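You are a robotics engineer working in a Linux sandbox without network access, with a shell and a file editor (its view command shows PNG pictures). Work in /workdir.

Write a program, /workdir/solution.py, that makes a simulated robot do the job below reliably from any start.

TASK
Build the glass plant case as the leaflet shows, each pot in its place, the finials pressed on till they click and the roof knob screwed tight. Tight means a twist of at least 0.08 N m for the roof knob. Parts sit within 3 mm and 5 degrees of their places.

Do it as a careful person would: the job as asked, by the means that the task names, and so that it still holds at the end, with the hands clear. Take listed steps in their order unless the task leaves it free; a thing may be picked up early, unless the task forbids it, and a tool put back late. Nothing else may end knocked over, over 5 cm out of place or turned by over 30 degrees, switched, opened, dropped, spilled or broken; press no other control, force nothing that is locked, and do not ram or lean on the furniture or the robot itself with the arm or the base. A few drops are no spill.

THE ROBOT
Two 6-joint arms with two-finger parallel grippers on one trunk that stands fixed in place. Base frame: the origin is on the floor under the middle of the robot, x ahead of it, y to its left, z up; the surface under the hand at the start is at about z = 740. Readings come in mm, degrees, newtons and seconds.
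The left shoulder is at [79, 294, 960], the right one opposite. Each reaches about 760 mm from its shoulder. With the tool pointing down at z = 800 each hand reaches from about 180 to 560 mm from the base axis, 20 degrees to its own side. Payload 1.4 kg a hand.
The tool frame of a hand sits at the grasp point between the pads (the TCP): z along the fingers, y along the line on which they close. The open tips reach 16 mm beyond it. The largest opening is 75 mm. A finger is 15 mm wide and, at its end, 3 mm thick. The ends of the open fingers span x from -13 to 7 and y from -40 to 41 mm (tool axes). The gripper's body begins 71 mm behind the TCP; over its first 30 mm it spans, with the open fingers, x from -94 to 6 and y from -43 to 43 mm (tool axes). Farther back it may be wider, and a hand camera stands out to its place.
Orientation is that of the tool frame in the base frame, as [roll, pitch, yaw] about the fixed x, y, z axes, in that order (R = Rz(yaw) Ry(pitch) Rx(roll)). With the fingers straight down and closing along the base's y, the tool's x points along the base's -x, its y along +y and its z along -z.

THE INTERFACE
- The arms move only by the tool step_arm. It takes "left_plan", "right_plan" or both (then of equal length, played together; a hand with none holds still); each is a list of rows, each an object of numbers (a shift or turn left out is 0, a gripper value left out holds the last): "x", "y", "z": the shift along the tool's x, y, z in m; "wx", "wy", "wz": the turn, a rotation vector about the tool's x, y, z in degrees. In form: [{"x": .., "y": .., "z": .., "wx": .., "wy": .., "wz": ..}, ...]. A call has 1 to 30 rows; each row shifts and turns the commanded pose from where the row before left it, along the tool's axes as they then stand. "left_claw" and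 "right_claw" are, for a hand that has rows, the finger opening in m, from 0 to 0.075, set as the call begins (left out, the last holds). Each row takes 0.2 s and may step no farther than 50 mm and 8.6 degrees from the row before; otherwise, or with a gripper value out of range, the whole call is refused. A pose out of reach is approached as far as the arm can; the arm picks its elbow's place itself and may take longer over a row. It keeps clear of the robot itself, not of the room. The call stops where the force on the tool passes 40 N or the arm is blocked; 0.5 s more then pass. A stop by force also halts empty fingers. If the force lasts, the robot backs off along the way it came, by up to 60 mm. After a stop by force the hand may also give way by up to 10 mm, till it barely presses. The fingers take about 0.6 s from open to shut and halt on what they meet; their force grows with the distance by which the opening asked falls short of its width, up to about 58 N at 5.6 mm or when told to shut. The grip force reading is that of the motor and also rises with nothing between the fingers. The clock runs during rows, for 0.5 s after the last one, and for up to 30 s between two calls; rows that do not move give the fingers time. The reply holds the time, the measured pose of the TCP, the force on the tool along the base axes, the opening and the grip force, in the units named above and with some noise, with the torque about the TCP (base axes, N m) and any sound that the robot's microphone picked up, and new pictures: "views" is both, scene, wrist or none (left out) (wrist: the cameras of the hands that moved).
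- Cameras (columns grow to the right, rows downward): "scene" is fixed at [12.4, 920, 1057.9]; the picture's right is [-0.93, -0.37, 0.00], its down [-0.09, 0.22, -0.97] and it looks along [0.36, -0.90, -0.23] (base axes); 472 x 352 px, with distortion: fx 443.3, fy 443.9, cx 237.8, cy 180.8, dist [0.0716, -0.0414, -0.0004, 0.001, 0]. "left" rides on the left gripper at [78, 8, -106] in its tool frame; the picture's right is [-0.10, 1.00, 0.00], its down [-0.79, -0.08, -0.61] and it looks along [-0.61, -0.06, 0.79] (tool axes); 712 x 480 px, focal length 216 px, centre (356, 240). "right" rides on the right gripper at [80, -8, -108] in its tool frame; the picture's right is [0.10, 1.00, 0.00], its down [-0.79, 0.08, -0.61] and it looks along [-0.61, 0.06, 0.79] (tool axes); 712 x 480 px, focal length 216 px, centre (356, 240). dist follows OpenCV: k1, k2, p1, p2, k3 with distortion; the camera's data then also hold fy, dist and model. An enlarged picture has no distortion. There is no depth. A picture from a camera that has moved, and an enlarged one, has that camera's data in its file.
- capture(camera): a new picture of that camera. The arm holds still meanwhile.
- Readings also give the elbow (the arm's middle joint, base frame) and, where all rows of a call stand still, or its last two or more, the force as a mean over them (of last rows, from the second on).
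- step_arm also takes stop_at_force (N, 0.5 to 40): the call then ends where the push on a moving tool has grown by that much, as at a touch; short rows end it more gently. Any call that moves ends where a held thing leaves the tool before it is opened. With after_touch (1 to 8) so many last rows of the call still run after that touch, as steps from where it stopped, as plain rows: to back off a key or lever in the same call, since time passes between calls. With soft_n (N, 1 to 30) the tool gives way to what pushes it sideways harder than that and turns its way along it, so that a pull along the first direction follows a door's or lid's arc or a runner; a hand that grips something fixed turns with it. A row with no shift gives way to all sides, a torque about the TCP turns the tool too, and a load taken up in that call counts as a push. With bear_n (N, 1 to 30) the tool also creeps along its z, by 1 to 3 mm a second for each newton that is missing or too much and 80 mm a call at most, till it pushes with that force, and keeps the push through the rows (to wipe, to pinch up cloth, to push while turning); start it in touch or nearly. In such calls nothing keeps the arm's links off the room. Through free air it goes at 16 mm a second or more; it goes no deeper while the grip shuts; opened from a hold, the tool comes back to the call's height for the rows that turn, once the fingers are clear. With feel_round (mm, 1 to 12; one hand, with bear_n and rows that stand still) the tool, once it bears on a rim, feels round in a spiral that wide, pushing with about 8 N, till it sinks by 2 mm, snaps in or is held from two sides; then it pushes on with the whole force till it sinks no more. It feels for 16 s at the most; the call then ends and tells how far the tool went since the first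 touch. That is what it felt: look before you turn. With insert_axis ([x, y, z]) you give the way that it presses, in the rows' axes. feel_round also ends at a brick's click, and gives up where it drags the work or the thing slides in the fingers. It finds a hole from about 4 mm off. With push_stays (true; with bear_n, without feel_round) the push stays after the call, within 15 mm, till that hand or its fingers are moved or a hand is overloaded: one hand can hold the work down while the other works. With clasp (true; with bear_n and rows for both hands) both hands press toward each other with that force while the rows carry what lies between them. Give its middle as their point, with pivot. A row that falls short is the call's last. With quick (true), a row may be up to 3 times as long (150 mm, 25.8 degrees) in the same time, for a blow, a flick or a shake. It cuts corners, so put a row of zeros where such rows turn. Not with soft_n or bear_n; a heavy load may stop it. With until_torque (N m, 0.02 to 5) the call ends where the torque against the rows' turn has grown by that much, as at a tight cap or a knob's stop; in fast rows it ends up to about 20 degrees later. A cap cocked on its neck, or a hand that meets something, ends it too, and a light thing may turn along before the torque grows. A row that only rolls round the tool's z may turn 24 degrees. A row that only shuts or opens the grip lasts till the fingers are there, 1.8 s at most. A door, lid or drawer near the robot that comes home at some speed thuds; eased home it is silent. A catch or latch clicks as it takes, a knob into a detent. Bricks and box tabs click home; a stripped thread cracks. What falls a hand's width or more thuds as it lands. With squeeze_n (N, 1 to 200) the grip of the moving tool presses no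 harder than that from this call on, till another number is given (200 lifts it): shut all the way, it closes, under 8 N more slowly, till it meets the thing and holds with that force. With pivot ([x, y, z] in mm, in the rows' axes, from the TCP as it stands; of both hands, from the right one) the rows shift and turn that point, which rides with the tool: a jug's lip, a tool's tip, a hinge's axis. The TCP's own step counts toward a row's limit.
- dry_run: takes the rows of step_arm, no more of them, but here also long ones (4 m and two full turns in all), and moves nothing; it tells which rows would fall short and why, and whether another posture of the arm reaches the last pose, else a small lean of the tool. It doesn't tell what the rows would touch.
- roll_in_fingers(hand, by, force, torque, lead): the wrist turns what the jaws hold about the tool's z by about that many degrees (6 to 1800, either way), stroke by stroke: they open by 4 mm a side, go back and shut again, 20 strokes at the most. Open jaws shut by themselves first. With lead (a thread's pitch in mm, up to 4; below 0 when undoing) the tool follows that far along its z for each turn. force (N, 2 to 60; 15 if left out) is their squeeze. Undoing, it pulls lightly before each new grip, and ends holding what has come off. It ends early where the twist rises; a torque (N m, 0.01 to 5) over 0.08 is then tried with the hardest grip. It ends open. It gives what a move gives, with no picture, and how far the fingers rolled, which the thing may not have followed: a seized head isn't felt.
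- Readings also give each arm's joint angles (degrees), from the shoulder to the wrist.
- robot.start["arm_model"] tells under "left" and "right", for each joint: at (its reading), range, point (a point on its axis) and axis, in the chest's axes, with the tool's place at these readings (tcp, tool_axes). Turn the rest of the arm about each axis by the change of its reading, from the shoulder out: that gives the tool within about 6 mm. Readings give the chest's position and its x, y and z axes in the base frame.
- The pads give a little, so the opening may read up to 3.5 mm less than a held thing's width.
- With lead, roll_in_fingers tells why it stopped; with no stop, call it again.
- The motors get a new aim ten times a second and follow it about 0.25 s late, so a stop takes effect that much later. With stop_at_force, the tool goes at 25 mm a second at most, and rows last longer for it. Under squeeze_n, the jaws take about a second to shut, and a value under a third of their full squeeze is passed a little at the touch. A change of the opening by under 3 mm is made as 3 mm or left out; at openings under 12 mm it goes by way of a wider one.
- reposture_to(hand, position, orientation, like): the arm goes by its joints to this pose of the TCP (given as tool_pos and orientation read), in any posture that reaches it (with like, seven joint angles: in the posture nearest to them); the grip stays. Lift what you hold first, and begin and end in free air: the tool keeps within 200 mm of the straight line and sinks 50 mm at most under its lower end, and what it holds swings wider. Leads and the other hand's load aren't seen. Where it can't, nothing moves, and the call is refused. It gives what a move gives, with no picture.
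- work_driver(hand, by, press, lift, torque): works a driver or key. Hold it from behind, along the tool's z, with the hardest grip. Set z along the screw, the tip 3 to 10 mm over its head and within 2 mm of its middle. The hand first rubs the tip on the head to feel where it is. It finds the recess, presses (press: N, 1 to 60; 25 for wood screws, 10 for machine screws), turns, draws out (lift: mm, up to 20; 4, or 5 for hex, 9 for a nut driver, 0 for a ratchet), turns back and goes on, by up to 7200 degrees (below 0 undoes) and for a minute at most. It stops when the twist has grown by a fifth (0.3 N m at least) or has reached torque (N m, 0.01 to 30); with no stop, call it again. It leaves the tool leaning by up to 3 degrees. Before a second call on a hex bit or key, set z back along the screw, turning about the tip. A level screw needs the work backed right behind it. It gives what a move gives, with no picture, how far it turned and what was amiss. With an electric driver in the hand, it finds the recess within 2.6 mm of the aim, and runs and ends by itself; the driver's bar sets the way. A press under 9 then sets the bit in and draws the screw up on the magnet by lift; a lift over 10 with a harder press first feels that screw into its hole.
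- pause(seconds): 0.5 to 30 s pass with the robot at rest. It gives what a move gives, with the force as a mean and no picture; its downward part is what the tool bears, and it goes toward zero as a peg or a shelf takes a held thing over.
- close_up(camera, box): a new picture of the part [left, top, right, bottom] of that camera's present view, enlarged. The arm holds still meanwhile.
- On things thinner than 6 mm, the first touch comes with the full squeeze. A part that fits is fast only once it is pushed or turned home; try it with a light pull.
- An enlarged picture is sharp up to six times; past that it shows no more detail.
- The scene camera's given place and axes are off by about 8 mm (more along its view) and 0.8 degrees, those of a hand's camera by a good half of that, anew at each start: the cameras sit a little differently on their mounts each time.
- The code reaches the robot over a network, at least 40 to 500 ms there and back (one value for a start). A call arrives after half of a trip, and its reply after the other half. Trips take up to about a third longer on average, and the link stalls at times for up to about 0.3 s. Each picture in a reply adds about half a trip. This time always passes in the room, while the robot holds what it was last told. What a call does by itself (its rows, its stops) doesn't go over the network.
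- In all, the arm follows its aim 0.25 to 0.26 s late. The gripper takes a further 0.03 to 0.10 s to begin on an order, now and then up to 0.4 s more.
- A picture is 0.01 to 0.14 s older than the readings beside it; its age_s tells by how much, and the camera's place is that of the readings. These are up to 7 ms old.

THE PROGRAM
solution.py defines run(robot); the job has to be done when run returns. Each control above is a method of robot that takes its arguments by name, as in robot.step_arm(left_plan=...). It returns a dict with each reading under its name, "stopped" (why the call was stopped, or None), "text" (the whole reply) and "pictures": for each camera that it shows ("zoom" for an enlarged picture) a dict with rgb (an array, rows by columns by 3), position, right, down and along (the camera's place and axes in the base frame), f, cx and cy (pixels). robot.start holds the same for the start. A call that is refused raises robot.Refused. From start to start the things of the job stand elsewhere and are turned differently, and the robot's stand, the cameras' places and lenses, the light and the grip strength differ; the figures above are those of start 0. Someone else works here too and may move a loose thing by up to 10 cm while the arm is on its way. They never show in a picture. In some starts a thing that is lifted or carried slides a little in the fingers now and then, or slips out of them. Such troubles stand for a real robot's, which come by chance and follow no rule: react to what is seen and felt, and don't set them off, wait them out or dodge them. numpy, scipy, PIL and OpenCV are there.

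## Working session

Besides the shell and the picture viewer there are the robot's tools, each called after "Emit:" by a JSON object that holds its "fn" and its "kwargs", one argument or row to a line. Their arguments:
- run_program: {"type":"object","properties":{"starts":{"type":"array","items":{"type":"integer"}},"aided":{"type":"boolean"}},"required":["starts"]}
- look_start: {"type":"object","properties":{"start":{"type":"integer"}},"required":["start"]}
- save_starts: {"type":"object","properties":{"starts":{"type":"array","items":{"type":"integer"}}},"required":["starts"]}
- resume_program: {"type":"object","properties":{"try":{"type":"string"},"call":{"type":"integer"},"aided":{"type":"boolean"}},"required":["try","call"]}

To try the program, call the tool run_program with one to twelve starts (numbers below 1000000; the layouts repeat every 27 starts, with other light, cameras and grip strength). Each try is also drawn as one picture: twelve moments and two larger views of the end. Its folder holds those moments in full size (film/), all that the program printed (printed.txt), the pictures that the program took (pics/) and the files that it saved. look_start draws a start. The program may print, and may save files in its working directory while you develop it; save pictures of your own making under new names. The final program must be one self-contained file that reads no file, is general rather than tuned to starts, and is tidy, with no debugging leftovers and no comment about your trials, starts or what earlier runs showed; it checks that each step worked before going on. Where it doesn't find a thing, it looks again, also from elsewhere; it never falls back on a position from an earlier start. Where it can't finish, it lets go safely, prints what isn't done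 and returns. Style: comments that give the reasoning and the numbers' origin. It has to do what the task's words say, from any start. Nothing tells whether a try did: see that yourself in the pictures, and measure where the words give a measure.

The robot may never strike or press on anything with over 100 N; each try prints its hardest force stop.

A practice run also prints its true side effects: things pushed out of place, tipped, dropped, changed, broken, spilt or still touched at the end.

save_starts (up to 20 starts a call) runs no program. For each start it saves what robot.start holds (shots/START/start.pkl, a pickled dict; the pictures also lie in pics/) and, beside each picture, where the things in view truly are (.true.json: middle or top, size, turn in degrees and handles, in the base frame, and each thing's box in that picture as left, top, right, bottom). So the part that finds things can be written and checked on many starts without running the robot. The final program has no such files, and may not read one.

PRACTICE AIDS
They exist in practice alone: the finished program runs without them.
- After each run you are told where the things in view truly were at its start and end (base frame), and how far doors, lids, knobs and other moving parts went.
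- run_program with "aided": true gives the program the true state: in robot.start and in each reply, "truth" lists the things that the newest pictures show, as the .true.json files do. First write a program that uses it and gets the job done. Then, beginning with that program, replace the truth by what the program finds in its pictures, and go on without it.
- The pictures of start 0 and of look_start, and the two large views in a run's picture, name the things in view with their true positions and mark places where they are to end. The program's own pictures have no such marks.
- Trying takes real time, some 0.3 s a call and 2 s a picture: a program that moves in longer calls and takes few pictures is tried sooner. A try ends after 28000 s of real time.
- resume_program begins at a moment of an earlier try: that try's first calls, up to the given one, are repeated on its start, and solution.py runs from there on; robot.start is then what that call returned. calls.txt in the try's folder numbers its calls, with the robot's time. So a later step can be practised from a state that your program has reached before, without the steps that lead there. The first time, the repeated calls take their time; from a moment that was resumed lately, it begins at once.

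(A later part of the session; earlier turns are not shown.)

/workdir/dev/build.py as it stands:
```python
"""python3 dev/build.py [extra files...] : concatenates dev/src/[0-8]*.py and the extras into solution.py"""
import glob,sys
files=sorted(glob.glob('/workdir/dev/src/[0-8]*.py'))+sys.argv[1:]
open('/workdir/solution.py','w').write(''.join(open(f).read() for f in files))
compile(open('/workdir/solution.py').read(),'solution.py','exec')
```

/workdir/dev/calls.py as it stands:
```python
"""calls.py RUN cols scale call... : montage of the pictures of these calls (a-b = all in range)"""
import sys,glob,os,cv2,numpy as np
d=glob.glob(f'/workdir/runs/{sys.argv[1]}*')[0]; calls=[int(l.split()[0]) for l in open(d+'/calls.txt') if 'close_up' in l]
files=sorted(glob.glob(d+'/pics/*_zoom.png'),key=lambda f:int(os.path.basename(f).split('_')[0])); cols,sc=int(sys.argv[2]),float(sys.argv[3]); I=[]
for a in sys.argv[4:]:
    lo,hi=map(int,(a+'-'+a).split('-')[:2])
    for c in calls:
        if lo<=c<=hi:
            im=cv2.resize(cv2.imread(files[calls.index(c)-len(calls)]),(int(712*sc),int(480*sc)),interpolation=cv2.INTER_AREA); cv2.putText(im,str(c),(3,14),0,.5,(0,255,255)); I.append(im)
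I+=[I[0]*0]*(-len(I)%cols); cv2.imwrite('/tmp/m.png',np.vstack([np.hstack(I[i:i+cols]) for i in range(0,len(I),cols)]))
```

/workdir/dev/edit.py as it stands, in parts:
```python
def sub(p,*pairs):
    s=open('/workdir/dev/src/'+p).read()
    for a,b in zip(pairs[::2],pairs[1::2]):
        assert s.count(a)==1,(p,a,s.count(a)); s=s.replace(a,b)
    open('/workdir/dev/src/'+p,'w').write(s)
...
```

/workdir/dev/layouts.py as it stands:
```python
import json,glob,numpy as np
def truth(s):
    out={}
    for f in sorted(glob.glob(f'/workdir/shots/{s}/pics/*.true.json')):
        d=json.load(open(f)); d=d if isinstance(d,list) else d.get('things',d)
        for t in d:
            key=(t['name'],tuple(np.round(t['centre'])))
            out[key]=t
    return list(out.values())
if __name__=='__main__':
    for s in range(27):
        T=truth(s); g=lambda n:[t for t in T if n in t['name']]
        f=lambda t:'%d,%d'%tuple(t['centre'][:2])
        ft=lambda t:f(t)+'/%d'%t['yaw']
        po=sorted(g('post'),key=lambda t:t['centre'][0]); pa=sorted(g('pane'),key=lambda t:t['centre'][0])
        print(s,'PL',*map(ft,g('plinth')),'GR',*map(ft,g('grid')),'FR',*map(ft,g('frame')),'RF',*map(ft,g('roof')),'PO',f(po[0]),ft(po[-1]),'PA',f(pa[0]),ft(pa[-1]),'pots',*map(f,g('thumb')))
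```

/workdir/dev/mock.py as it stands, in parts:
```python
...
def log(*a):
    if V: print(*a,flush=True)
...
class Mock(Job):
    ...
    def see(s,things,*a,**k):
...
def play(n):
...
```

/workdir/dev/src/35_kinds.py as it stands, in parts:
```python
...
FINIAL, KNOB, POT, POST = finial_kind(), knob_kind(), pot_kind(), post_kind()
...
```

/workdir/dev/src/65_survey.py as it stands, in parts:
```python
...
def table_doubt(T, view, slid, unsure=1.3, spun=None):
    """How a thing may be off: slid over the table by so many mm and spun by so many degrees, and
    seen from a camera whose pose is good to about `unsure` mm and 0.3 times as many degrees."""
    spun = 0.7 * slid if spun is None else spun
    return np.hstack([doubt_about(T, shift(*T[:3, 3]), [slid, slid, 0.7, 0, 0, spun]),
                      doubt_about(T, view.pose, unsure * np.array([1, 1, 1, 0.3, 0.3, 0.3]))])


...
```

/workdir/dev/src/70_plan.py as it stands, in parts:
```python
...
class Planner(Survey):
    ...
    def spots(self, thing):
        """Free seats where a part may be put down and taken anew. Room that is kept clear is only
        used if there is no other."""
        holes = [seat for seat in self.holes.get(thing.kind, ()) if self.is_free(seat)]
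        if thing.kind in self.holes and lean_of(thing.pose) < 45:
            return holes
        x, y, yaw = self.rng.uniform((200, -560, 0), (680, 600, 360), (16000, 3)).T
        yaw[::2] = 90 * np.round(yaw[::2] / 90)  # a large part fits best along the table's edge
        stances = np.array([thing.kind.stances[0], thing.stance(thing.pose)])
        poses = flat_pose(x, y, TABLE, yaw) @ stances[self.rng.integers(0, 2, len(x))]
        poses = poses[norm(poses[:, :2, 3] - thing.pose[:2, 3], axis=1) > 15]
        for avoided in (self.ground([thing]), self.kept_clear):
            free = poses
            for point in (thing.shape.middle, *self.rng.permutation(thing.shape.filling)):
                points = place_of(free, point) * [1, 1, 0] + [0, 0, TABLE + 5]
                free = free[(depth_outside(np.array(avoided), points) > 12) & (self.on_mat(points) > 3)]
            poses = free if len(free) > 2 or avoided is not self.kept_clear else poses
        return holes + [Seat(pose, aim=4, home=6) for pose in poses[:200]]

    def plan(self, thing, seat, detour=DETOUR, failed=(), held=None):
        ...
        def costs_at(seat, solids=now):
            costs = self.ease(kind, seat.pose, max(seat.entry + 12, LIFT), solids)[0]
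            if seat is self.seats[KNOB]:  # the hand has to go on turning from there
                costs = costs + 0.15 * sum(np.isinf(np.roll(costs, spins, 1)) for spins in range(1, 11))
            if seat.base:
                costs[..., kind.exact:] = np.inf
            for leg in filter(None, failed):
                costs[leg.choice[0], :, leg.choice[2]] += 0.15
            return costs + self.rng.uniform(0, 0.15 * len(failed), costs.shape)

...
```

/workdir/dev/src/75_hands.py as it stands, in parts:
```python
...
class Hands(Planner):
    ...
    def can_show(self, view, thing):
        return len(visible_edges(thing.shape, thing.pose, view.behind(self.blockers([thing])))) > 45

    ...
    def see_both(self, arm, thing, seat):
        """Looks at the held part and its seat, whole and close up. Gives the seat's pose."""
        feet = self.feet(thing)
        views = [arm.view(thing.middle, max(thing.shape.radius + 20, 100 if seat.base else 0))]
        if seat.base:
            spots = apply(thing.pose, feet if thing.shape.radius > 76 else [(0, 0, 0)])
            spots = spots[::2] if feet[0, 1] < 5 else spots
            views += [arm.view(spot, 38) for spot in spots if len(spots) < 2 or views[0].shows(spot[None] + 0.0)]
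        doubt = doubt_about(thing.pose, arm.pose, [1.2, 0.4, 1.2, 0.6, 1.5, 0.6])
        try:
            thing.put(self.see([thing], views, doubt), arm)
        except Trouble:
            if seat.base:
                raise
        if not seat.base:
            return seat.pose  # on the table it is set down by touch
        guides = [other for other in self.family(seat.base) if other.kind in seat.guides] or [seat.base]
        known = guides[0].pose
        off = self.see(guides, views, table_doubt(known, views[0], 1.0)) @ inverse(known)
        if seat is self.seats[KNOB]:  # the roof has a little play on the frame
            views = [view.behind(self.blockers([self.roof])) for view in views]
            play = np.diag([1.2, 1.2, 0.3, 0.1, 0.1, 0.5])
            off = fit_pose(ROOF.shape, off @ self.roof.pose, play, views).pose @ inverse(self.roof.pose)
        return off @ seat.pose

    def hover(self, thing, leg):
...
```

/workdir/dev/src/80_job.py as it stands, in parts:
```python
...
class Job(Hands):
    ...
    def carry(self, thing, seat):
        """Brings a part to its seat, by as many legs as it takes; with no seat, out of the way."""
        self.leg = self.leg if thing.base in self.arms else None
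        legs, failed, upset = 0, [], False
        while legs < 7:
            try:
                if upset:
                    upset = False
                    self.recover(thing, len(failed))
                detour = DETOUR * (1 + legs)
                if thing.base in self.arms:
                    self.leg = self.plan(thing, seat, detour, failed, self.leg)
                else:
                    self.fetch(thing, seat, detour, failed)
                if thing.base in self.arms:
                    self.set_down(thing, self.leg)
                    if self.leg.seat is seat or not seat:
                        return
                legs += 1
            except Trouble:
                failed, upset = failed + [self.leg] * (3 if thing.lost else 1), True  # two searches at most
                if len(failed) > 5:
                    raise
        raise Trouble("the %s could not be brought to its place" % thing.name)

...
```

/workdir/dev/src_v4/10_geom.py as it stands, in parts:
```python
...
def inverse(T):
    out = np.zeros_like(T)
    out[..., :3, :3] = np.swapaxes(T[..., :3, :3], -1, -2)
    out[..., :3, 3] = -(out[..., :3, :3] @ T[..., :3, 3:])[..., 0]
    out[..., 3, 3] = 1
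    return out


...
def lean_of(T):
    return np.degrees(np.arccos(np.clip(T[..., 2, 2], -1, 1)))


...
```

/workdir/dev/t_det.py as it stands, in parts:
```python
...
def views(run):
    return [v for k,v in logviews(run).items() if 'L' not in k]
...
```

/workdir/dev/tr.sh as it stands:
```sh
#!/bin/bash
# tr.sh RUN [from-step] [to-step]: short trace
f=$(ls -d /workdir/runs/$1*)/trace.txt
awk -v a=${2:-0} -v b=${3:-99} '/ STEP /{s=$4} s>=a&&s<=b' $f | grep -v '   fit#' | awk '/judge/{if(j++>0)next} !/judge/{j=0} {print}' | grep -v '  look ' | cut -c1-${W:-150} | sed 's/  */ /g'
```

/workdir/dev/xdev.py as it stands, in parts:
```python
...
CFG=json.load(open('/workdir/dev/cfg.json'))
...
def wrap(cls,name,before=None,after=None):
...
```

```bash
cd /workdir/dev; python3 - <<'E'
from edit import *
sub('70_plan.py', "                costs[leg.choice[0], :, leg.choice[2]] += 0.15\n", "                costs[leg.choice[0], :, leg.choice[2]] += 0.6 if leg.seat is seat else 0.15\n")
sub('80_job.py', "while legs < 7:", "while legs < 9:", "                failed, upset = failed + [self.leg] * (3 if thing.lost else 1), True  # two searches at most\n", "                failed += [self.leg] * (3 if thing.lost else 1)  # two searches at most\n                legs, upset = 0, True\n")
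E
tail -22 mock.py; cat py; (timeout 550 ./py mock.py v drop=post until=12 5 > /tmp/m5.txt 2>&1 &  timeout 550 ./py mock.py v drop=post until=12 6 > /tmp/m6.txt 2>&1; wait); grep -A30 SLIP /tmp/m5.txt | cut -c1-150 | head -50; echo; grep -A22 SLIP /tmp/m6.txt | cut -c1-150 | head -50
```

```text
    NOTES.clear(); job=world(n); rack=job.rack.pose; t0=time.process_time(); res='OK'
    plan_picture(job,f'/tmp/plan{n}.png')
    try:
        for i,(name,step) in enumerate(job.steps()):
            if i>=int(OPT.get('until',99)): break
            STEP[0]=str(i); log('STEP',i,name,'%.0f'%job.arms[0].robot.clock); step()
        else: job.stand_down()
    except Trouble as e:
        res='FAIL %d %s'%(i,e)
        if 'no free way' in res:
            arm,goal,w=job.lastgo; held=job.carried(arm); load=apply(held.local,held.shape.hull) if held else None
            res+=' | holds %s at %s -> %s slack %.0f rooms %s %s %s'%(held and held.name,arm.pose[:3,3].round(),arm.model.true_pose(goal)[:3,3].round(),arm.kin.slack(goal),job.clearance(arm,[arm.q,goal],w,job.solids([held]),load).round(),culprit(job,arm,arm.q,w,[held]),culprit(job,arm,goal,w,[held]))
        if 'no hand can carry' in res:
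            t,seat=job.last; res+=' @%s HERE %s'%(t.middle[:2].round(),why(job,t,t.pose,LIFT))+(' THERE '+why(job,t,seat.pose,seat.entry+12) if seat else '')
    except Exception: res='CRASH %d '%i+traceback.format_exc()[-900:]
    if res!='OK': pickle.dump(state(job),open(f'/tmp/fail{n}.pkl','wb'))
    plan_picture(job,f'/tmp/end{n}.png'); R=job.arms[0].robot; import collections
    print(n,res,'| sim %.0f pics %d cpu %.0f'%(R.clock,R.pics,time.process_time()-t0),'site',job.plinth.pose[:2,3].round(),round(float(yaw_of(job.plinth.pose))),'rack %.0f'%gap(rack,job.rack.pose)[0],'drags',*job.drags,'|',*['%s%d'%kv for kv in collections.Counter(job.taken).items()],flush=True)
    if NOTES and not V: print('     ',' ; '.join(NOTES)[:int(OPT.get('cut',420))],flush=True)
    return job
if __name__=='__main__':
    for n in [int(a) for a in sys.argv[1:] if a.isdigit()]: play(n)
#!/bin/bash
cd /workdir/dev; PYTHONPATH=/workdir/dev:$PYTHONPATH python3 "$@"
  SLIP
   ## TROUBLE the left hand lost its load
   ## look_for post
  FOUND post [ 392. -116.  748.] 121
 leg post left from [374. -85. 759.] lean 25 to [316. 410. 759.] lean 25 table
 leg post left from [316. 401. 759.] lean 31 to [405. 211. 866.] lean 59 plinth
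STEP 9 the posts 309
 leg post right from [ 410. -232.  857.] lean 36 to [306. 213. 859.] lean 36 plinth
  SLIP
   ## TROUBLE the right hand lost its load
   ## look_for post
  FOUND post [ 295. -154.  748.] -179
 leg post right from [ 267. -154.  759.] lean 15 to [414. -65. 759.] lean 15 table
 leg post right from [426. -77. 759.] lean 31 to [306. 202. 866.] lean 59 plinth
STEP 10 the posts 388
 leg post right from [ 448. -257.  857.] lean 24 to [414.  51. 859.] lean 24 plinth
  SLIP
   ## TROUBLE the right hand lost its load
   ## look_for post
  FOUND post [465.  80. 748.] -111
 leg post left from [479. 116. 758.] lean 0 to [343. 333. 758.] lean 0 table
 leg post left from [343. 416. 759.] lean 31 to [403.  51. 866.] lean 59 plinth
STEP 11 the posts 479
 leg post right from [ 486. -283.  857.] lean 12 to [304.  53. 859.] lean 12 plinth
  SLIP
   ## TROUBLE the right hand lost its load
   ## look_for post
  FOUND post [365. -20. 748.] -169
 leg post left from [330. -27. 759.] lean 25 to [351. -45. 759.] lean 25 table
   ## room left -8 fix1 [330. -27. 759.]
 leg post left from [356. -45. 758.] lean 0 to [357. 504. 758.] lean 0 table
 leg post left from [357. 504. 758.] lean 0 to [303. -31. 758.] lean 0 table
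 leg post right from [ 303. -101.  758.] lean 0 to [310. -71. 758.] lean 0 table
 leg post left from [310. -71. 758.] lean 0 to [338. 486. 758.] lean 0 table
 leg post left from [338. 416. 758.] lean 0 to [336. 475. 758.] lean 0 table
 leg post left from [336. 461. 759.] lean 31 to [ 439. -251.  864.] lean 59 post stand
 leg post right from [ 448. -257.  857.] lean 24 to [304.  53. 859.] lean 24 plinth
5 OK | sim 742 pics 103 cpu 47 site [360. 132.] 89 rack 0 drags plin | fra1 pot5 gri1 pos18

  SLIP
   ## TROUBLE the right hand lost its load
   ## look_for post
  FOUND post [560.  18. 748.] 90
 leg post left from [560.  52. 759.] lean 15 to [336. 267. 759.] lean 15 table
 leg post left from [336. 278. 759.] lean 31 to [483.   6. 866.] lean 59 plinth
STEP 10 the posts 345
 leg post right from [ 489. -309.  857.] lean 24 to [307.  62. 859.] lean 24 plinth
STEP 11 the posts 377
 leg post right from [ 534. -299.  857.] lean 12 to [342. -42. 859.] lean 12 plinth
  SLIP
   ## TROUBLE the right hand lost its load
   ## look_for post
  FOUND post [285. -26. 748.] 103
 leg post left from [294. -64. 758.] lean 0 to [317. 488. 758.] lean 0 table
 leg post left from [329. 405. 759.] lean 31 to [339. -31. 866.] lean 59 plinth
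   ## TROUBLE the plinth is not where it was expected
   ## TROUBLE the plinth is not where it was expected
   ## TROUBLE the plinth is not where it was expected
   ## TROUBLE the plinth is not where it was expected
   ## TROUBLE the plinth is not where it was expected
6 FAIL 11 the plinth is not where it was expected | sim 487 pics 84 cpu 33 site [400.  36.] -161 rack 0 drags plin | fra1 pot5 gri1 pos8
```

```bash
cd /workdir/dev; grep -n "def good" -A4 src/40_vision.py; python3 - <<'E'
from edit import *
sub('70_plan.py', "        if thing.kind in self.holes and lean_of(thing.pose) < 45:\n", "        if thing.kind in self.holes and (thing.kind is not POST or thing.base in (self.stand, self.plinth)):\n")
sub('75_hands.py', """        off = self.see(guides, views, table_doubt(known, views[0], 1.0)) @ inverse(known)
""", """        try:
            off = self.see(guides, views, table_doubt(known, views[0], 1.0)) @ inverse(known)
        except Trouble:
            if any(self.can_show(views[0], guide) for guide in guides):
                raise
            return seat.pose  # a hand that stands up a fallen post hides its socket
""")
E
(timeout 550 ./py mock.py v drop=post until=12 6 > /tmp/m6.txt 2>&1 &  timeout 550 ./py mock.py drop=post,pot,knob 26 12 > /tmp/m5.txt 2>&1; wait); tail -12 /tmp/m6.txt | cut -c1-150; cat /tmp/m5.txt | cut -c1-400
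```

```text
178:    def good(self, share=0.5, count=25):
179-        return self.share >= share and self.count >= count and self.surprise < 5
180-
181-
182-def fit_pose(shape, guess, doubt, views, rough=True):
STEP 10 the posts 345
 leg post right from [ 489. -309.  857.] lean 24 to [307.  62. 859.] lean 24 plinth
STEP 11 the posts 377
 leg post right from [ 534. -299.  857.] lean 12 to [342. -42. 859.] lean 12 plinth
  SLIP
   ## TROUBLE the right hand lost its load
   ## look_for post
  FOUND post [285. -26. 748.] 103
 leg post left from [294. -64. 758.] lean 0 to [317. 488. 758.] lean 0 table
 leg post left from [329. 405. 759.] lean 31 to [339. -31. 866.] lean 59 plinth
   ## TROUBLE the plinth is not where it was expected
6 OK | sim 463 pics 73 cpu 29 site [400.  36.] -161 rack 0 drags plin | fra1 pot5 gri1 pos8
26 FAIL 4 no hand can carry the blue pot @[591. 528.] HERE no reach (best slack -26) THERE 297 in reach, 169 free; l g2 sl53:10 plinth r g2 sl20:10 plinth l g3 sl14:9 plinth | sim 209 pics 35 cpu 30 site [360. 108.] 85 rack 0 drags plin | kno2 pot5 gri1
      3:room left -6 yellow pot [329. 505. 769.] ; 3:room left -6 yellow pot [329. 505. 798.]
12 FAIL 3 no hand can carry the orange pot @[502. 160.] HERE 17 in reach, 0 free; l g7 sl25:-3 pane l g9 sl22:-4 plinth l g20 sl27:-4 plinth THERE 241 in reach, 150 free; l g2 sl38:10 plinth l g3 sl15:9 plinth l g3 sl17:9 plinth | sim 70 pics 16 cpu 11 site [420.  84.] 109 rack 0 drags plin | gri1 pot1
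```

```bash
cd /workdir/dev; cat cfg.py; cat xdev.py; cat allmock.sh; ls /workdir; ls /workdir/runs 2>/dev/null | tail -3
```

```text
"""python3 dev/cfg.py key=value ... : writes cfg.json and builds the dev program. ck=RUN:STEP resumes"""
import sys,json,subprocess,pickle,glob
c={}
for a in sys.argv[1:]:
    k,v=a.split('=')
    if k=='ck':
        r,s=v.split(':'); d=glob.glob(f'/workdir/runs/{r}*')[0]; v=f'{d}/ck{int(s):02d}.pkl'; print('try',d.split('/')[-1],'call',pickle.load(open(v,'rb'))['calls'])
    c[k]=int(v) if v.isdigit() else v
json.dump(c,open('/workdir/dev/cfg.json','w')); subprocess.run(['python3','/workdir/dev/build.py','/workdir/dev/xdev.py'],check=True)


# ======================= development harness (never in the final file) =======================
import pickle,time,os,traceback,json
np.set_printoptions(precision=2,suppress=True,linewidth=200)
CFG=json.load(open('/workdir/dev/cfg.json'))
T0=time.time(); LOGF=open('trace.txt','w'); PICS=[0]
def log(*a): print('[%d %.0fs]'%(Proxy.calls,time.time()-T0),*a,file=LOGF,flush=True)
class Proxy:
    calls=0
    def __init__(s,robot,start): s.robot,s.start,s.Refused=robot,start,robot.Refused
    def __getattr__(s,name):
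        f=getattr(s.robot,name)
        def call(**k):
            r=f(**k); Proxy.calls+=1; Proxy.last=r
            extra=[l for l in r['text'].split('\n') if not l.startswith(('left_','right_','clock','chest','left joints','right joints','stops so far'))] if name!='close_up' else []
            if r.get('stopped') or extra: log('  !',name,r.get('stopped'),extra)
            return r
        return call
def state(job):
    ref=lambda b:None if b is None else ('arm',job.arms.index(b)) if b in job.arms else ('thing',job.things.index(b))
    return dict(things=[(t.name,t.local,ref(t.base)) for t in job.things],arms=[(a.model.errors,a.aim,a.q,a.width,a.parked) for a in job.arms],
        attrs={k:v for k,v in vars(job).items() if k in('mat','barred','kept_clear','coming','front','rack_home')},start=job.arms[0].robot.start,calls=Proxy.calls)
def restore(job,st):
    for t,(n,l,b) in zip(job.things,st['things']): t.name,t.local,t.base=n,l,(None if b is None else (job.arms if b[0]=='arm' else job.things)[b[1]])
    for a,v in zip(job.arms,st['arms']): a.model.errors,a.aim,a.q,a.width,a.parked=v
    if job.roof.base: job.roof.local[2,3]=137
    vars(job).update(st['attrs'])
def drawn(view,shape,T):
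    img=np.ascontiguousarray(view.rgb[:,:,::-1]); E=visible_edges(shape,T,view)
    if len(E):
        px,n,_=edge_slopes(view,T,E); o,f=view.edge_offsets(px,n,2)
        for (u,v),ok in zip(px,f&(abs(o)<1.1)): cv2.circle(img,(int(round(u*8)),int(round(v*8))),7,(255,0,255) if ok else (255,255,0),-1,cv2.LINE_AA,3)
    return img
_fit=fit_pose; WHO=['']
def fit_pose(shape,guess,doubt,views,rough=True):
    f=_fit(shape,guess,doubt,views,rough)
    if WHO[0]:
        PICS[0]+=1; d=shift(*guess[:3,3]); d=to_vector(inverse(d)@f.pose@inverse(guess)@d)
        log('   fit#%d'%PICS[0],WHO[0],'sh %.2f n %d su %.1f'%(f.share,f.count,f.surprise),'d',d,'sd',f.spread)
        cv2.imwrite('f%03d.jpg'%PICS[0],np.hstack([drawn(v,shape,f.pose) for v in views]))
        if CFG.get('keep'): pickle.dump((guess,doubt,[(v.rgb,v.f,v.centre,v.pose,v.blockers) for v in views],WHO[0],f.pose),open('f%03d.pkl'%PICS[0],'wb'))
    return f
def wrap(cls,name,before=None,after=None):
    f=getattr(cls,name)
    def g(self,*a,**k):
        if before: before(self,*a,**k)
        try: r=f(self,*a,**k)
        finally:
            if name=='see': WHO[0]=''
        if after: after(self,r,*a,**k)
        return r
    setattr(cls,name,g)
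def _leg(s,l,t=None,*a,**k):
    if l is None: return log(' no leg')
    t=t if isinstance(t,Thing) else s.plinth; A=t.pose@l.grip; B=l.seat.pose@l.spin@l.grip
    log(' leg',t.name,l.arm.hand,'from',A[:3,3].round(),'lean %.0f'%(180-lean_of(A)),'to',B[:3,3].round(),'lean %.0f'%(180-lean_of(B)),l.seat.base.name if l.seat.base else 'table')
wrap(Job,'plan',after=_leg); wrap(Job,'best_site',after=_leg)
wrap(Job,'see',before=lambda s,things,*a,**k:WHO.__setitem__(0,things[0].name+('(held)' if things[0].base in s.arms else '')))
wrap(Job,'lower',after=lambda s,h,arm,*a:log('  lowered h %.1f lag %.1f'%(h,arm.lag),'F',arm.force))
wrap(Job,'look_at',after=lambda s,v,p,*a,**k:log('  look',np.round(p)))
wrap(Job,'find',after=lambda s,r,things,*a:log(' find',things[0].name,r,*[np.round(t.middle[:2]) for t in things]))
wrap(Job,'judge',after=lambda s,r,t,g,views,*a:len(views)==1 and r[0]>.3 and log('    judge',t.name,'%.2f'%r[0],r[1][:3,3],r[2]))
def _knob(s,r,arm,knob):
    log('  first turn done, joints',arm.q,'F',arm.force,'Tz',arm.twist)
    if CFG.get('moves'):
        try: g=s.see_both(arm,knob,s.seats[KNOB]); log('  knob rel seat',to_vector(inverse(g)@knob.pose))
        except Trouble: pass
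wrap(Job,'start_thread',before=lambda s,arm,knob:log('  first turn from',arm.q),after=_knob)
wrap(Job,'see_both',after=lambda s,g,arm,t,seat:CFG.get('moves') and log('   rel seat',place_of(inverse(g)@t.pose,(0,0,0))))
_tr=Trouble.__init__
class Halt(Exception): pass
NTR=[0]; JOB=[None]
def _trouble(s,*a):
    log('  TROUBLE',*a); _tr(s,*a); NTR[0]+='no hand can' not in a[0]
    pickle.dump(state(JOB[0]),open('tr%04d.pkl'%Proxy.calls,'wb'))
    if NTR[0]>=CFG.get('halt',999): raise Halt(*a)
Trouble.__init__=_trouble
def _play(a,r,rows,opening=None,**k):
    if CFG.get('moves'): log('      mv',len(rows),'at',a.pose[:3,3],'lag',a.pose[:3,3]-a.aimed[:3,3],'rot %.1f'%gap(a.pose,a.aimed)[1],'F',a.force,'w',a.width,'Tz',a.twist)
wrap(Arm,'play',after=_play)
def run(robot):
    st=pickle.load(open(CFG['ck'],'rb')) if CFG.get('ck') and robot.start['clock']>0 else None

    log('begin',time.strftime('%H:%M:%S'))
    job=JOB[0]=Job(Proxy(robot,st['start'] if st else robot.start)); first=0
    if st: restore(job,st); Proxy.calls=st['calls']; first=st['step']
    try:
        for i,(name,step) in enumerate(list(job.steps())+[('end',lambda:None)]):
            if i<first: continue
            pickle.dump(dict(state(job),step=i),open('ck%02d.pkl'%i,'wb')); log('STEP',i,name)
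            if i>=CFG.get('until',99): break
            if CFG.get('extra') and i==CFG.get('extra_at',first): exec(open(CFG['extra']).read(),dict(globals(),job=job)); break
            step()
        print('reached step',i,'calls',Proxy.calls,'real %.0f'%(time.time()-T0),'cpu %.0f'%time.process_time())
    except Exception: print('step',i,name,'call',Proxy.calls,traceback.format_exc()[-700:])
#!/bin/bash
# allmock.sh [options]: all 27 layouts on both CPUs
cd /workdir/dev
python3 mock.py "$@" $(seq 0 2 26) > /tmp/ma.txt 2>&1 &
python3 mock.py "$@" $(seq 1 2 25) > /tmp/mb.txt 2>&1; wait; cat /tmp/ma.txt /tmp/mb.txt
dev
pics
runs
shots
solution.py
start0
038_start31
039_start39
040_start53
```

```bash
cd /workdir/dev; python3 - <<'E'
s=open('xdev.py').read()
s=s.replace("def run(robot):","""DROP=str(CFG.get('drop','')).split(',')
def _drop(s,r,t,leg):
    n=t.name.split()[-1]
    if n in DROP and t.base is leg.arm:
        DROP.remove(n); log('  DROP',t.name); leg.arm.held_width=200; leg.arm.play([np.zeros(6)]*2,leg.arm.width+9)
wrap(Job,'take',after=_drop)
def run(robot):""",1)
open('xdev.py','w').write(s)
E
cd /workdir; cat > /tmp/allm.sh <<'E'
cd /workdir/dev; nice python3 mock.py $(seq 0 26) > /tmp/ma.txt 2>&1
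E
nohup bash /tmp/allm.sh >/dev/null 2>&1 &
python3 dev/cfg.py halt=22 drop=grid,pot,post,pane,frame,finial,roof,knob
```

```text
(no output)
```

Emit:
{"fn": "run_program", "kwargs": {
  "starts": [43]
}}

```text
start 43: the program ran to its end; ended at 592 s after 366 calls; force stops 0; side effects: none; picture: runs/041_start43/film.png
truly, at the start (base frame, mm): case plinth middle [365.0, -16.0, 752.0], turned -89.0 degrees; pot grid middle [243.0, 233.0, 758.0], turned 50.0 degrees; orange thumb pot middle [466.0, 451.0, 773.0], turned 154.0 degrees; blue thumb pot middle [337.0, 400.0, 773.0], turned 71.0 degrees; yellow thumb pot middle [421.0, 382.0, 773.0], turned -56.0 degrees; white thumb pot middle [212.0, 429.0, 773.0], turned 74.0 degrees; corner post middle [276.0, -426.0, 819.0], turned -76.0 degrees; corner post middle [321.0, -415.0, 819.0], turned -76.0 degrees; corner post middle [365.0, -404.0, 819.0], turned -76.0 degrees; corner post middle [410.0, -393.0, 819.0], turned -76.0 degrees; short pane middle [363.0, 202.0, 799.0], turned -95.0 degrees; short pane middle [399.0, 199.0, 799.0], turned -95.0 degrees; long pane middle [435.0, 196.0, 799.0], turned -95.0 degrees; long pane middle [471.0, 193.0, 799.0], turned -95.0 degrees; top frame middle [271.0, -243.0, 745.0], turned -90.0 degrees; glazed roof middle [526.0, -112.0, 775.0], turned 87.0 degrees
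truly, at the end (base frame, mm): case plinth middle [365.0, -16.0, 752.0], turned -89.0 degrees; pot grid middle [366.0, -16.0, 764.0], turned 92.0 degrees; orange thumb pot middle [387.0, 21.0, 779.0], turned -154.0 degrees; blue thumb pot middle [389.0, -51.0, 779.0], turned 78.0 degrees; yellow thumb pot middle [343.0, 18.0, 779.0], turned -48.0 degrees; white thumb pot middle [344.0, -53.0, 779.0], turned -84.0 degrees; corner post middle [418.0, 65.0, 821.0], turned 2.0 degrees; corner post middle [308.0, 62.0, 821.0], turned 2.0 degrees; corner post middle [422.0, -95.0, 821.0], turned -89.0 degrees; corner post middle [312.0, -98.0, 821.0], turned -89.0 degrees; short pane middle [409.0, 205.0, 799.0], turned -104.0 degrees; short pane middle [444.0, 196.0, 799.0], turned -104.0 degrees; long pane middle [478.0, 188.0, 799.0], turned -104.0 degrees; long pane middle [513.0, 179.0, 799.0], turned -104.0 degrees; top frame middle [271.0, -243.0, 745.0], turned -90.0 degrees; glazed roof middle [526.0, -112.0, 775.0], turned 87.0 degrees
step 12 the panes call 366 "solution.py", line 2620, in run
    step()
    ~~~~^^
  File "solution.py", line 2441, in fit_pane
    self.carry(pane, self.hardest(pane.kind, self.grooves[pane.kind]))
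    ~~~~~~~~~~^^^^^^^^^^^^^^^^^^^^^^^^^^^^^^^^^^^^^^^^^^^^^^^^^^^^^^^^
  File "solution.py", line 2333, in carry
    self.fetch(thing, seat, detour, failed)
    ~~~~~~~~~~^^^^^^^^^^^^^^^^^^^^^^^^^^^^^
  File "solution.py", line 2296, in fetch
    leg = self.plan(thing, seat, detour, failed)
  File "solution.py", line 2568, in g
    try: r=f(self,*a,**k)
           ~^^^^^^^^^^^^^
  File "solution.py", line 1815, in plan
    raise Trouble("no hand can carry the %s" % thing.name)
<run_path>.Trouble: no hand can carry the pane
```

```bash
cd /workdir; W=135 dev/tr.sh 041 | grep -v judge | grep -v ' find ' | tail -130 | grep -v "fit#.*held" | cut -c1-135
```

```text
[0 0s] begin 04:08:12
[0 0s] STEP 0 finding the parts
[63 130s] STEP 1 bringing the plinth within reach
[63 133s] no leg
[63 133s] STEP 2 the grid
[63 133s] leg grid left from [234. 240. 772.] lean 0 to [364. -6. 778.] lean 0 plinth
[70 147s] DROP grid
[71 149s] TROUBLE the left hand lost its load
[74 154s] leg grid left from [228. 244. 773.] lean 8 to [359. -6. 779.] lean 8 plinth
[92 183s] lowered h -1.5 lag 7.5 F [ 3.6 -2.8 10.2]
[95 187s] STEP 3 the orange pot
[95 187s] leg orange pot left from [451. 465. 782.] lean 0 to [384. 31. 788.] lean 0 plinth
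[102 200s] DROP orange pot
[103 201s] TROUBLE the left hand lost its load
[106 206s] leg orange pot left from [446. 468. 783.] lean 15 to [382. 30. 789.] lean 15 plinth
[121 229s] lowered h -1.0 lag 6.0 F [ 1.6 -1.7 11. ]
[124 232s] STEP 4 the blue pot
[124 232s] leg blue pot left from [321. 413. 783.] lean 15 to [386. -39. 789.] lean 15 plinth
[139 257s] lowered h -1.5 lag 5.5 F [-1.5 0.8 5.5]
[142 260s] STEP 5 the yellow pot
[142 261s] leg yellow pot left from [403. 397. 783.] lean 30 to [335. 31. 789.] lean 30 plinth
[159 288s] lowered h -1.2 lag 5.8 F [-4.4 3.8 13.6]
[162 292s] STEP 6 the white pot
[162 292s] leg white pot left from [199. 436. 783.] lean 15 to [342. -44. 789.] lean 15 plinth
[178 317s] lowered h -0.5 lag 6.5 F [-2.3 2.1 5.8]
[181 321s] STEP 7 the posts
[181 322s] STEP 8 the posts
[181 322s] leg post right from [ 288. -419. 857.] lean 24 to [414. 77. 859.] lean 24 plinth
[189 334s] DROP post
[190 335s] TROUBLE the right hand lost its load
[193 339s] leg post right from [ 289. -420. 857.] lean 36 to [414. 77. 859.] lean 36 plinth
[213 372s] lowered h -1.7 lag 7.0 F [ 0.6 -0.3 10.2]
[216 377s] STEP 9 the posts
[216 377s] leg post right from [ 336. -406. 857.] lean 24 to [304. 71. 859.] lean 24 plinth
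[235 410s] lowered h -0.1 lag 4.6 F [ 1.1 1.5 10.6]
[238 416s] STEP 10 the posts
[238 416s] leg post right from [ 377. -395. 857.] lean 24 to [423. -82. 859.] lean 24 plinth
[255 441s] lowered h -0.3 lag 5.6 F [-1.1 0.1 12.9]
[258 445s] STEP 11 the posts
[258 445s] leg post right from [ 423. -380. 857.] lean 12 to [314. -89. 859.] lean 12 plinth
[275 467s] lowered h 0.2 lag 5.7 F [ 0.3 0.8 16.5]
[278 472s] STEP 12 the panes
[278 472s] leg pane left from [465. 211. 819.] lean 19 to [419. 1. 838.] lean 19 plinth
[281 479s] leg pane left from [503. 200. 819.] lean 19 to [419. 1. 838.] lean 19 plinth
[290 490s] DROP pane
[291 491s] TROUBLE the left hand lost its load
[366 613s] TROUBLE no hand can carry the pane
[366 613s] TROUBLE no hand can carry the pane
[366 613s] TROUBLE no hand can carry the pane
[366 613s] TROUBLE no hand can carry the pane
[366 613s] TROUBLE no hand can carry the pane
```

View /workdir/runs/041_start43/film.png

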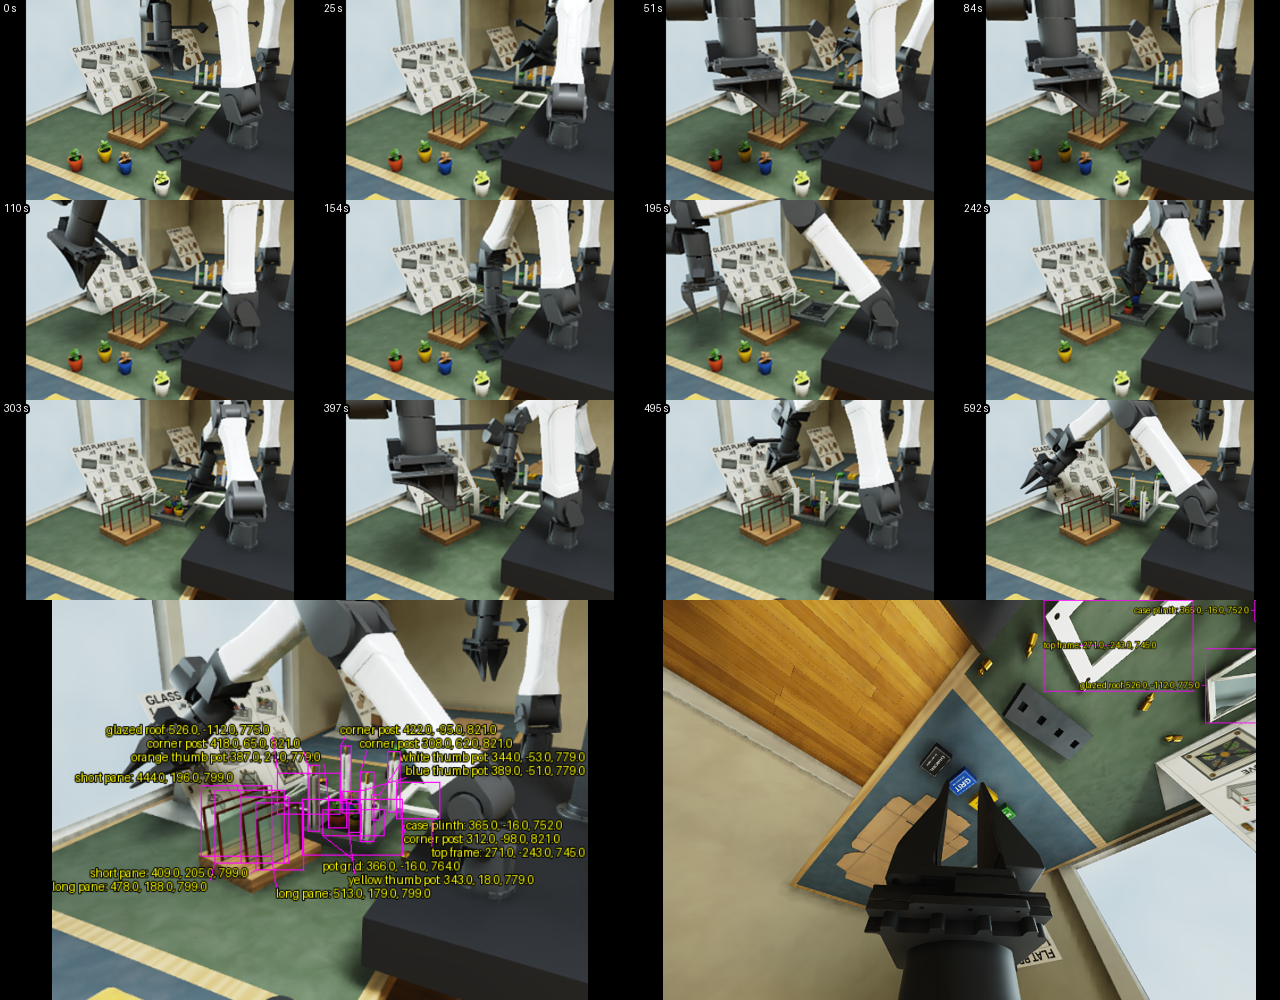

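```bash
cd /workdir; W=150 dev/tr.sh 041 278 366 | cut -c1-150 | head -40; sed -n '285,300p' runs/041_start43/calls.txt | cut -c1-140
```

```text
285 473.9 s close_up
286 475.4 s step_arm
287 477.4 s step_arm
288 478.5 s step_arm
289 479.6 s step_arm
290 481.4 s step_arm
291 482.7 s step_arm
292 485.0 s step_arm
293 487.4 s step_arm
294 487.6 s close_up
295 489.2 s step_arm
296 489.4 s close_up
297 492.0 s step_arm
298 492.2 s close_up
299 494.9 s step_arm
300 495.1 s close_up
```

```bash
cd /workdir/dev; cat lib.py | head -70; grep -n "def pane_shape" -A22 src/30_parts.py; grep -n "def rack_shape" -A16 src/30_parts.py
```

```text
import os,glob
os.environ.setdefault('OMP_NUM_THREADS','1'); os.environ.setdefault('OPENBLAS_NUM_THREADS','1')
import pickle,sys,time
sys.path.insert(0,'/workdir/dev')
for f in sorted(glob.glob('/workdir/dev/src/[0-8]*.py')): exec(compile(open(f).read(),f,'exec'))
from mont import mont
np.set_printoptions(precision=2,suppress=True,linewidth=200)
def load_ck(run,step,cls=None,robot=None):
    st=pickle.load(open(f'/tmp/fail{step}.pkl' if run=='mock' else glob.glob(f'/workdir/runs/{run}*')[0]+(f'/ck{step:02d}.pkl' if step<40 else f'/tr{step:04d}.pkl'),'rb'))
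    class R: start=st['start']
    job=(cls or Job)(robot(st['start']) if robot else R)
    for t,(n,l,b) in zip(job.things,st['things']): t.name,t.local,t.base=n,l,(None if b is None else (job.arms if b[0]=='arm' else job.things)[b[1]])
    for a,v in zip(job.arms,st['arms']): a.model.errors,a.aim,a.q,a.width,a.parked=v
    vars(job).update(st['attrs']); job.st=st; return job
def plan_picture(job,name='/tmp/plan.png',extra=()):
    img=np.full((700,1300,3),255,np.uint8); px=lambda p:np.int32(np.c_[650-p[:,1],830-p[:,0]])
    cv2.polylines(img,[px(job.mat)],True,(0,160,0))
    for t,T,c in [(t,t.pose,(0,0,0)) for t in job.things if not t.lost]+list(extra):
        p=px(apply(T,t.shape.hull)); cv2.polylines(img,[cv2.convexHull(p)],True,c); cv2.putText(img,t.name[:6],tuple(p.mean(0).astype(int)-(20,0)),0,.4,(200,0,0))
    cv2.imwrite(name,img)
import json
def view_of(run,call,job,hand,width=50):
    d=glob.glob(f'/workdir/runs/{run}*')[0]; calls=[int(l.split()[0]) for l in open(d+'/calls.txt') if 'close_up' in l]
    files=sorted(glob.glob(d+'/pics/*_zoom.png'),key=lambda f:int(os.path.basename(f).split('_')[0])); d=files[calls.index(call)-len(calls)][:-4]
    p=json.load(open(d+'.json')); p['rgb']=np.ascontiguousarray(cv2.imread(d+'.png')[:,:,::-1])
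    arm=job.arms[hand=='right']; arm.q=arm.kin.joints_for(camera_pose(p)@inverse(arm.model.given_mount))
    return View(p,arm.pose@arm.model.mount(),hand_solids(width)@inverse(arm.pose))
def drawn(view,shape,T,reach=2):
    img=np.ascontiguousarray(view.rgb[:,:,::-1]); E=visible_edges(shape,T,view)
    if len(E):
        px,n,_=edge_slopes(view,T,E); o,f=view.edge_offsets(px,n,reach)
        for (u,v),ok in zip(px,f&(abs(o)<1.1)): cv2.circle(img,(int(round(u*8)),int(round(v*8))),7,(255,0,255) if ok else (255,255,0),-1,cv2.LINE_AA,3)
    return img
91:def pane_shape(half):
92-    inner = half - 4.5  # the glass has a red-brown border
93-    edges = [rectangle(half, 1.5, 108, 3), rectangle(half, 1.5, 0, 6), uprights(half, 1.5, 0, 108),
94-             uprights(inner, 1.5, 4.5, 103.5, 6)]
95-    edges += [line((-inner, y, z), (inner, y, z), 6) for y in (1.5, -1.5) for z in (4.5, 103.5)]
96-    # In the hand a pane is seen edge on, and only its corners tell where it is in its own plane.
97-    edges += [line((x, -1.4, z), (x, 1.4, z), 0.35) for x in (half, -half) for z in (0, 108)]
98-    border = [block(half, 1.5, 103.5, 108), block(half, 1.5, 0, 4.5)]
99-    border += [box(s * half, s * inner, -1.5, 1.5, 0, 108) for s in (1, -1)]
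100-    return Shape(edges, [block(half, 1.5, 0, 108)], opaque=border)
101-
102-
103-def frame_shape():
104-    edges = slab_edges(92, 67, 0, 10) + [rectangle(67.9, 42.9, 10), rectangle(67.9, 42.9, 0, 8)]
105-    return Shape(edges + [circle(3.5, 10, 12, x, y) for x, y in SOCKETS],
106-                 walls(92, 67, 67.9, 42.9, 0, 10))
107-
108-
109-def roof_shape():
110-    edges = [rectangle(72, 47, 10, 7), rectangle(72, 47, 7, 12), rectangle(63, 38, 10),
111-             rectangle(10, 10, 62.5, 2), uprights(9.8, 9.8, 49, 62.5, 2), circle(2.05, 70.2, 16)]
112-    rim, hub = walls(72, 47, 63, 38, 7, 10), block(9.8, 9.8, 45, 62.5)
113-    ribs = [((60.4 * a, 38.2 * b, 14.5), (13 * a, 11.8 * b, 44.5)) for a, b in CORNERS]
131:def rack_shape():
132-    slots = [rectangle(52.5 if y < 0 else 77.5, 2.1, 25, y=y) for y in SLOTS]
133-    return Shape(slab_edges(86, 70, 0, 25) + slots, [block(86, 70, 0, 25)])
134-
135-
136-def stand_shape():
137-    return Shape(slab_edges(90, 30, 0, 22), [block(90, 30, 0, 22)])
138-
139-
140-def easel_shape():
141-    """The leaflet's board, which leans back by 30 degrees."""
142-    edges = [line((0, -210, 3), (0, 210, 3), 14)] + [line((0, y, 3), (75, y, 133)) for y in (210, -210)]
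143-    body = solid([[-0.866, 0, 0.5, -1.5], [0, 1, 0, -210], [0, -1, 0, -210], [0, 0, 1, -265],
144-                  [1, 0, 0, -190], [0, 0, -1, 0]])
145-    return Shape(edges, [body])
146-
147-
```

```bash
cd /workdir; cat dev/tr.sh; awk -F'[][ ]' '$2>=278' runs/041_start43/trace.txt | cut -c1-150 | head -36; cd dev; python3 calls.py 041 3 0.6 292-300
```

```text
#!/bin/bash
# tr.sh RUN [from-step] [to-step]: short trace
f=$(ls -d /workdir/runs/$1*)/trace.txt
awk -v a=${2:-0} -v b=${3:-99} '/ STEP /{s=$4} s>=a&&s<=b' $f | grep -v '   fit#' | awk '/judge/{if(j++>0)next} !/judge/{j=0} {print}' | grep -v '  look ' | cut -c1-${W:-150} | sed 's/  */ /g'
[278 472s]    fit#39 post sh 0.92 n 197 su 1.4 d [-0.02  1.05  0.55  0.09 -0.    0.74] sd [0.81 0.14 0.64 0.08 0.42 0.38]
[278 472s] STEP 12 the panes
[278 472s]  leg pane left from [465. 211. 819.] lean 19 to [419.   1. 838.] lean 19 plinth
[281 478s]   look [411. 210. 752.]
[281 478s]     judge pane rack 0.48 [414.32 214.68 740.29] None
[281 478s]     judge pane rack 0.93 [449.41 207.29 740.3 ] None
[281 479s]     judge pane rack 0.68 [445.68 189.68 740.34] None
[281 479s]     judge pane rack 0.63 [441.16 168.32 740.19] None
[281 479s]     judge pane rack 0.84 [449.43 207.27 740.28] None
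[281 479s]  leg pane left from [503. 200. 819.] lean 19 to [419.   1. 838.] lean 19 plinth
[283 481s]   look [449. 207. 752.]
[283 481s]     judge pane rack 0.87 [449.65 207.9  740.52] None
[285 483s]    fit#40 pane sh 0.93 n 225 su 1.5 d [-0.32 -1.83  1.07  0.56  3.16 -0.08] sd [1.21 0.17 0.73 0.09 0.32 0.05]
[290 490s]   DROP pane
[291 491s]   TROUBLE the left hand lost its load
[294 495s]   look [502. 197. 799.]
[294 495s]     judge pane 0.71 [510.63 196.33 743.94] None
[296 497s]   look [504. 194. 750.]
[296 497s]     judge pane 0.35 [632.95  60.91 740.69] None
[296 498s]  find pane False [0. 0.]
[298 501s]   look [504. 194. 750.]
[298 501s]     judge pane 0.31 [572.93  72.7  737.77] None
[298 501s]     judge pane 0.52 [438.7   91.92 741.36] None
[298 501s]     judge pane 0.37 [448.01 116.31 739.55] None
[298 501s]     judge pane 0.56 [438.79  71.33 739.63] None
[300 504s]   look [573.  72. 792.]
[300 504s]     judge pane 0.33 [576.52  71.14 742.35] None
[300 504s]     judge pane 0.33 [574.95  43.29 742.2 ] None
[300 504s]     judge pane 0.38 [574.48  27.29 741.21] None
[300 504s]     judge pane 0.31 [579.71 104.36 739.13] None
[300 504s]  find pane False [0. 0.]
[302 507s]   look [586. 255. 750.]
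[302 508s]     judge pane 0.35 [630.8  179.63 738.34] None
[302 508s]     judge pane 0.36 [613.49 180.78 739.28] None
[304 510s]   look [614. 181. 793.]
[306 513s]   look [631. 180. 792.]
```

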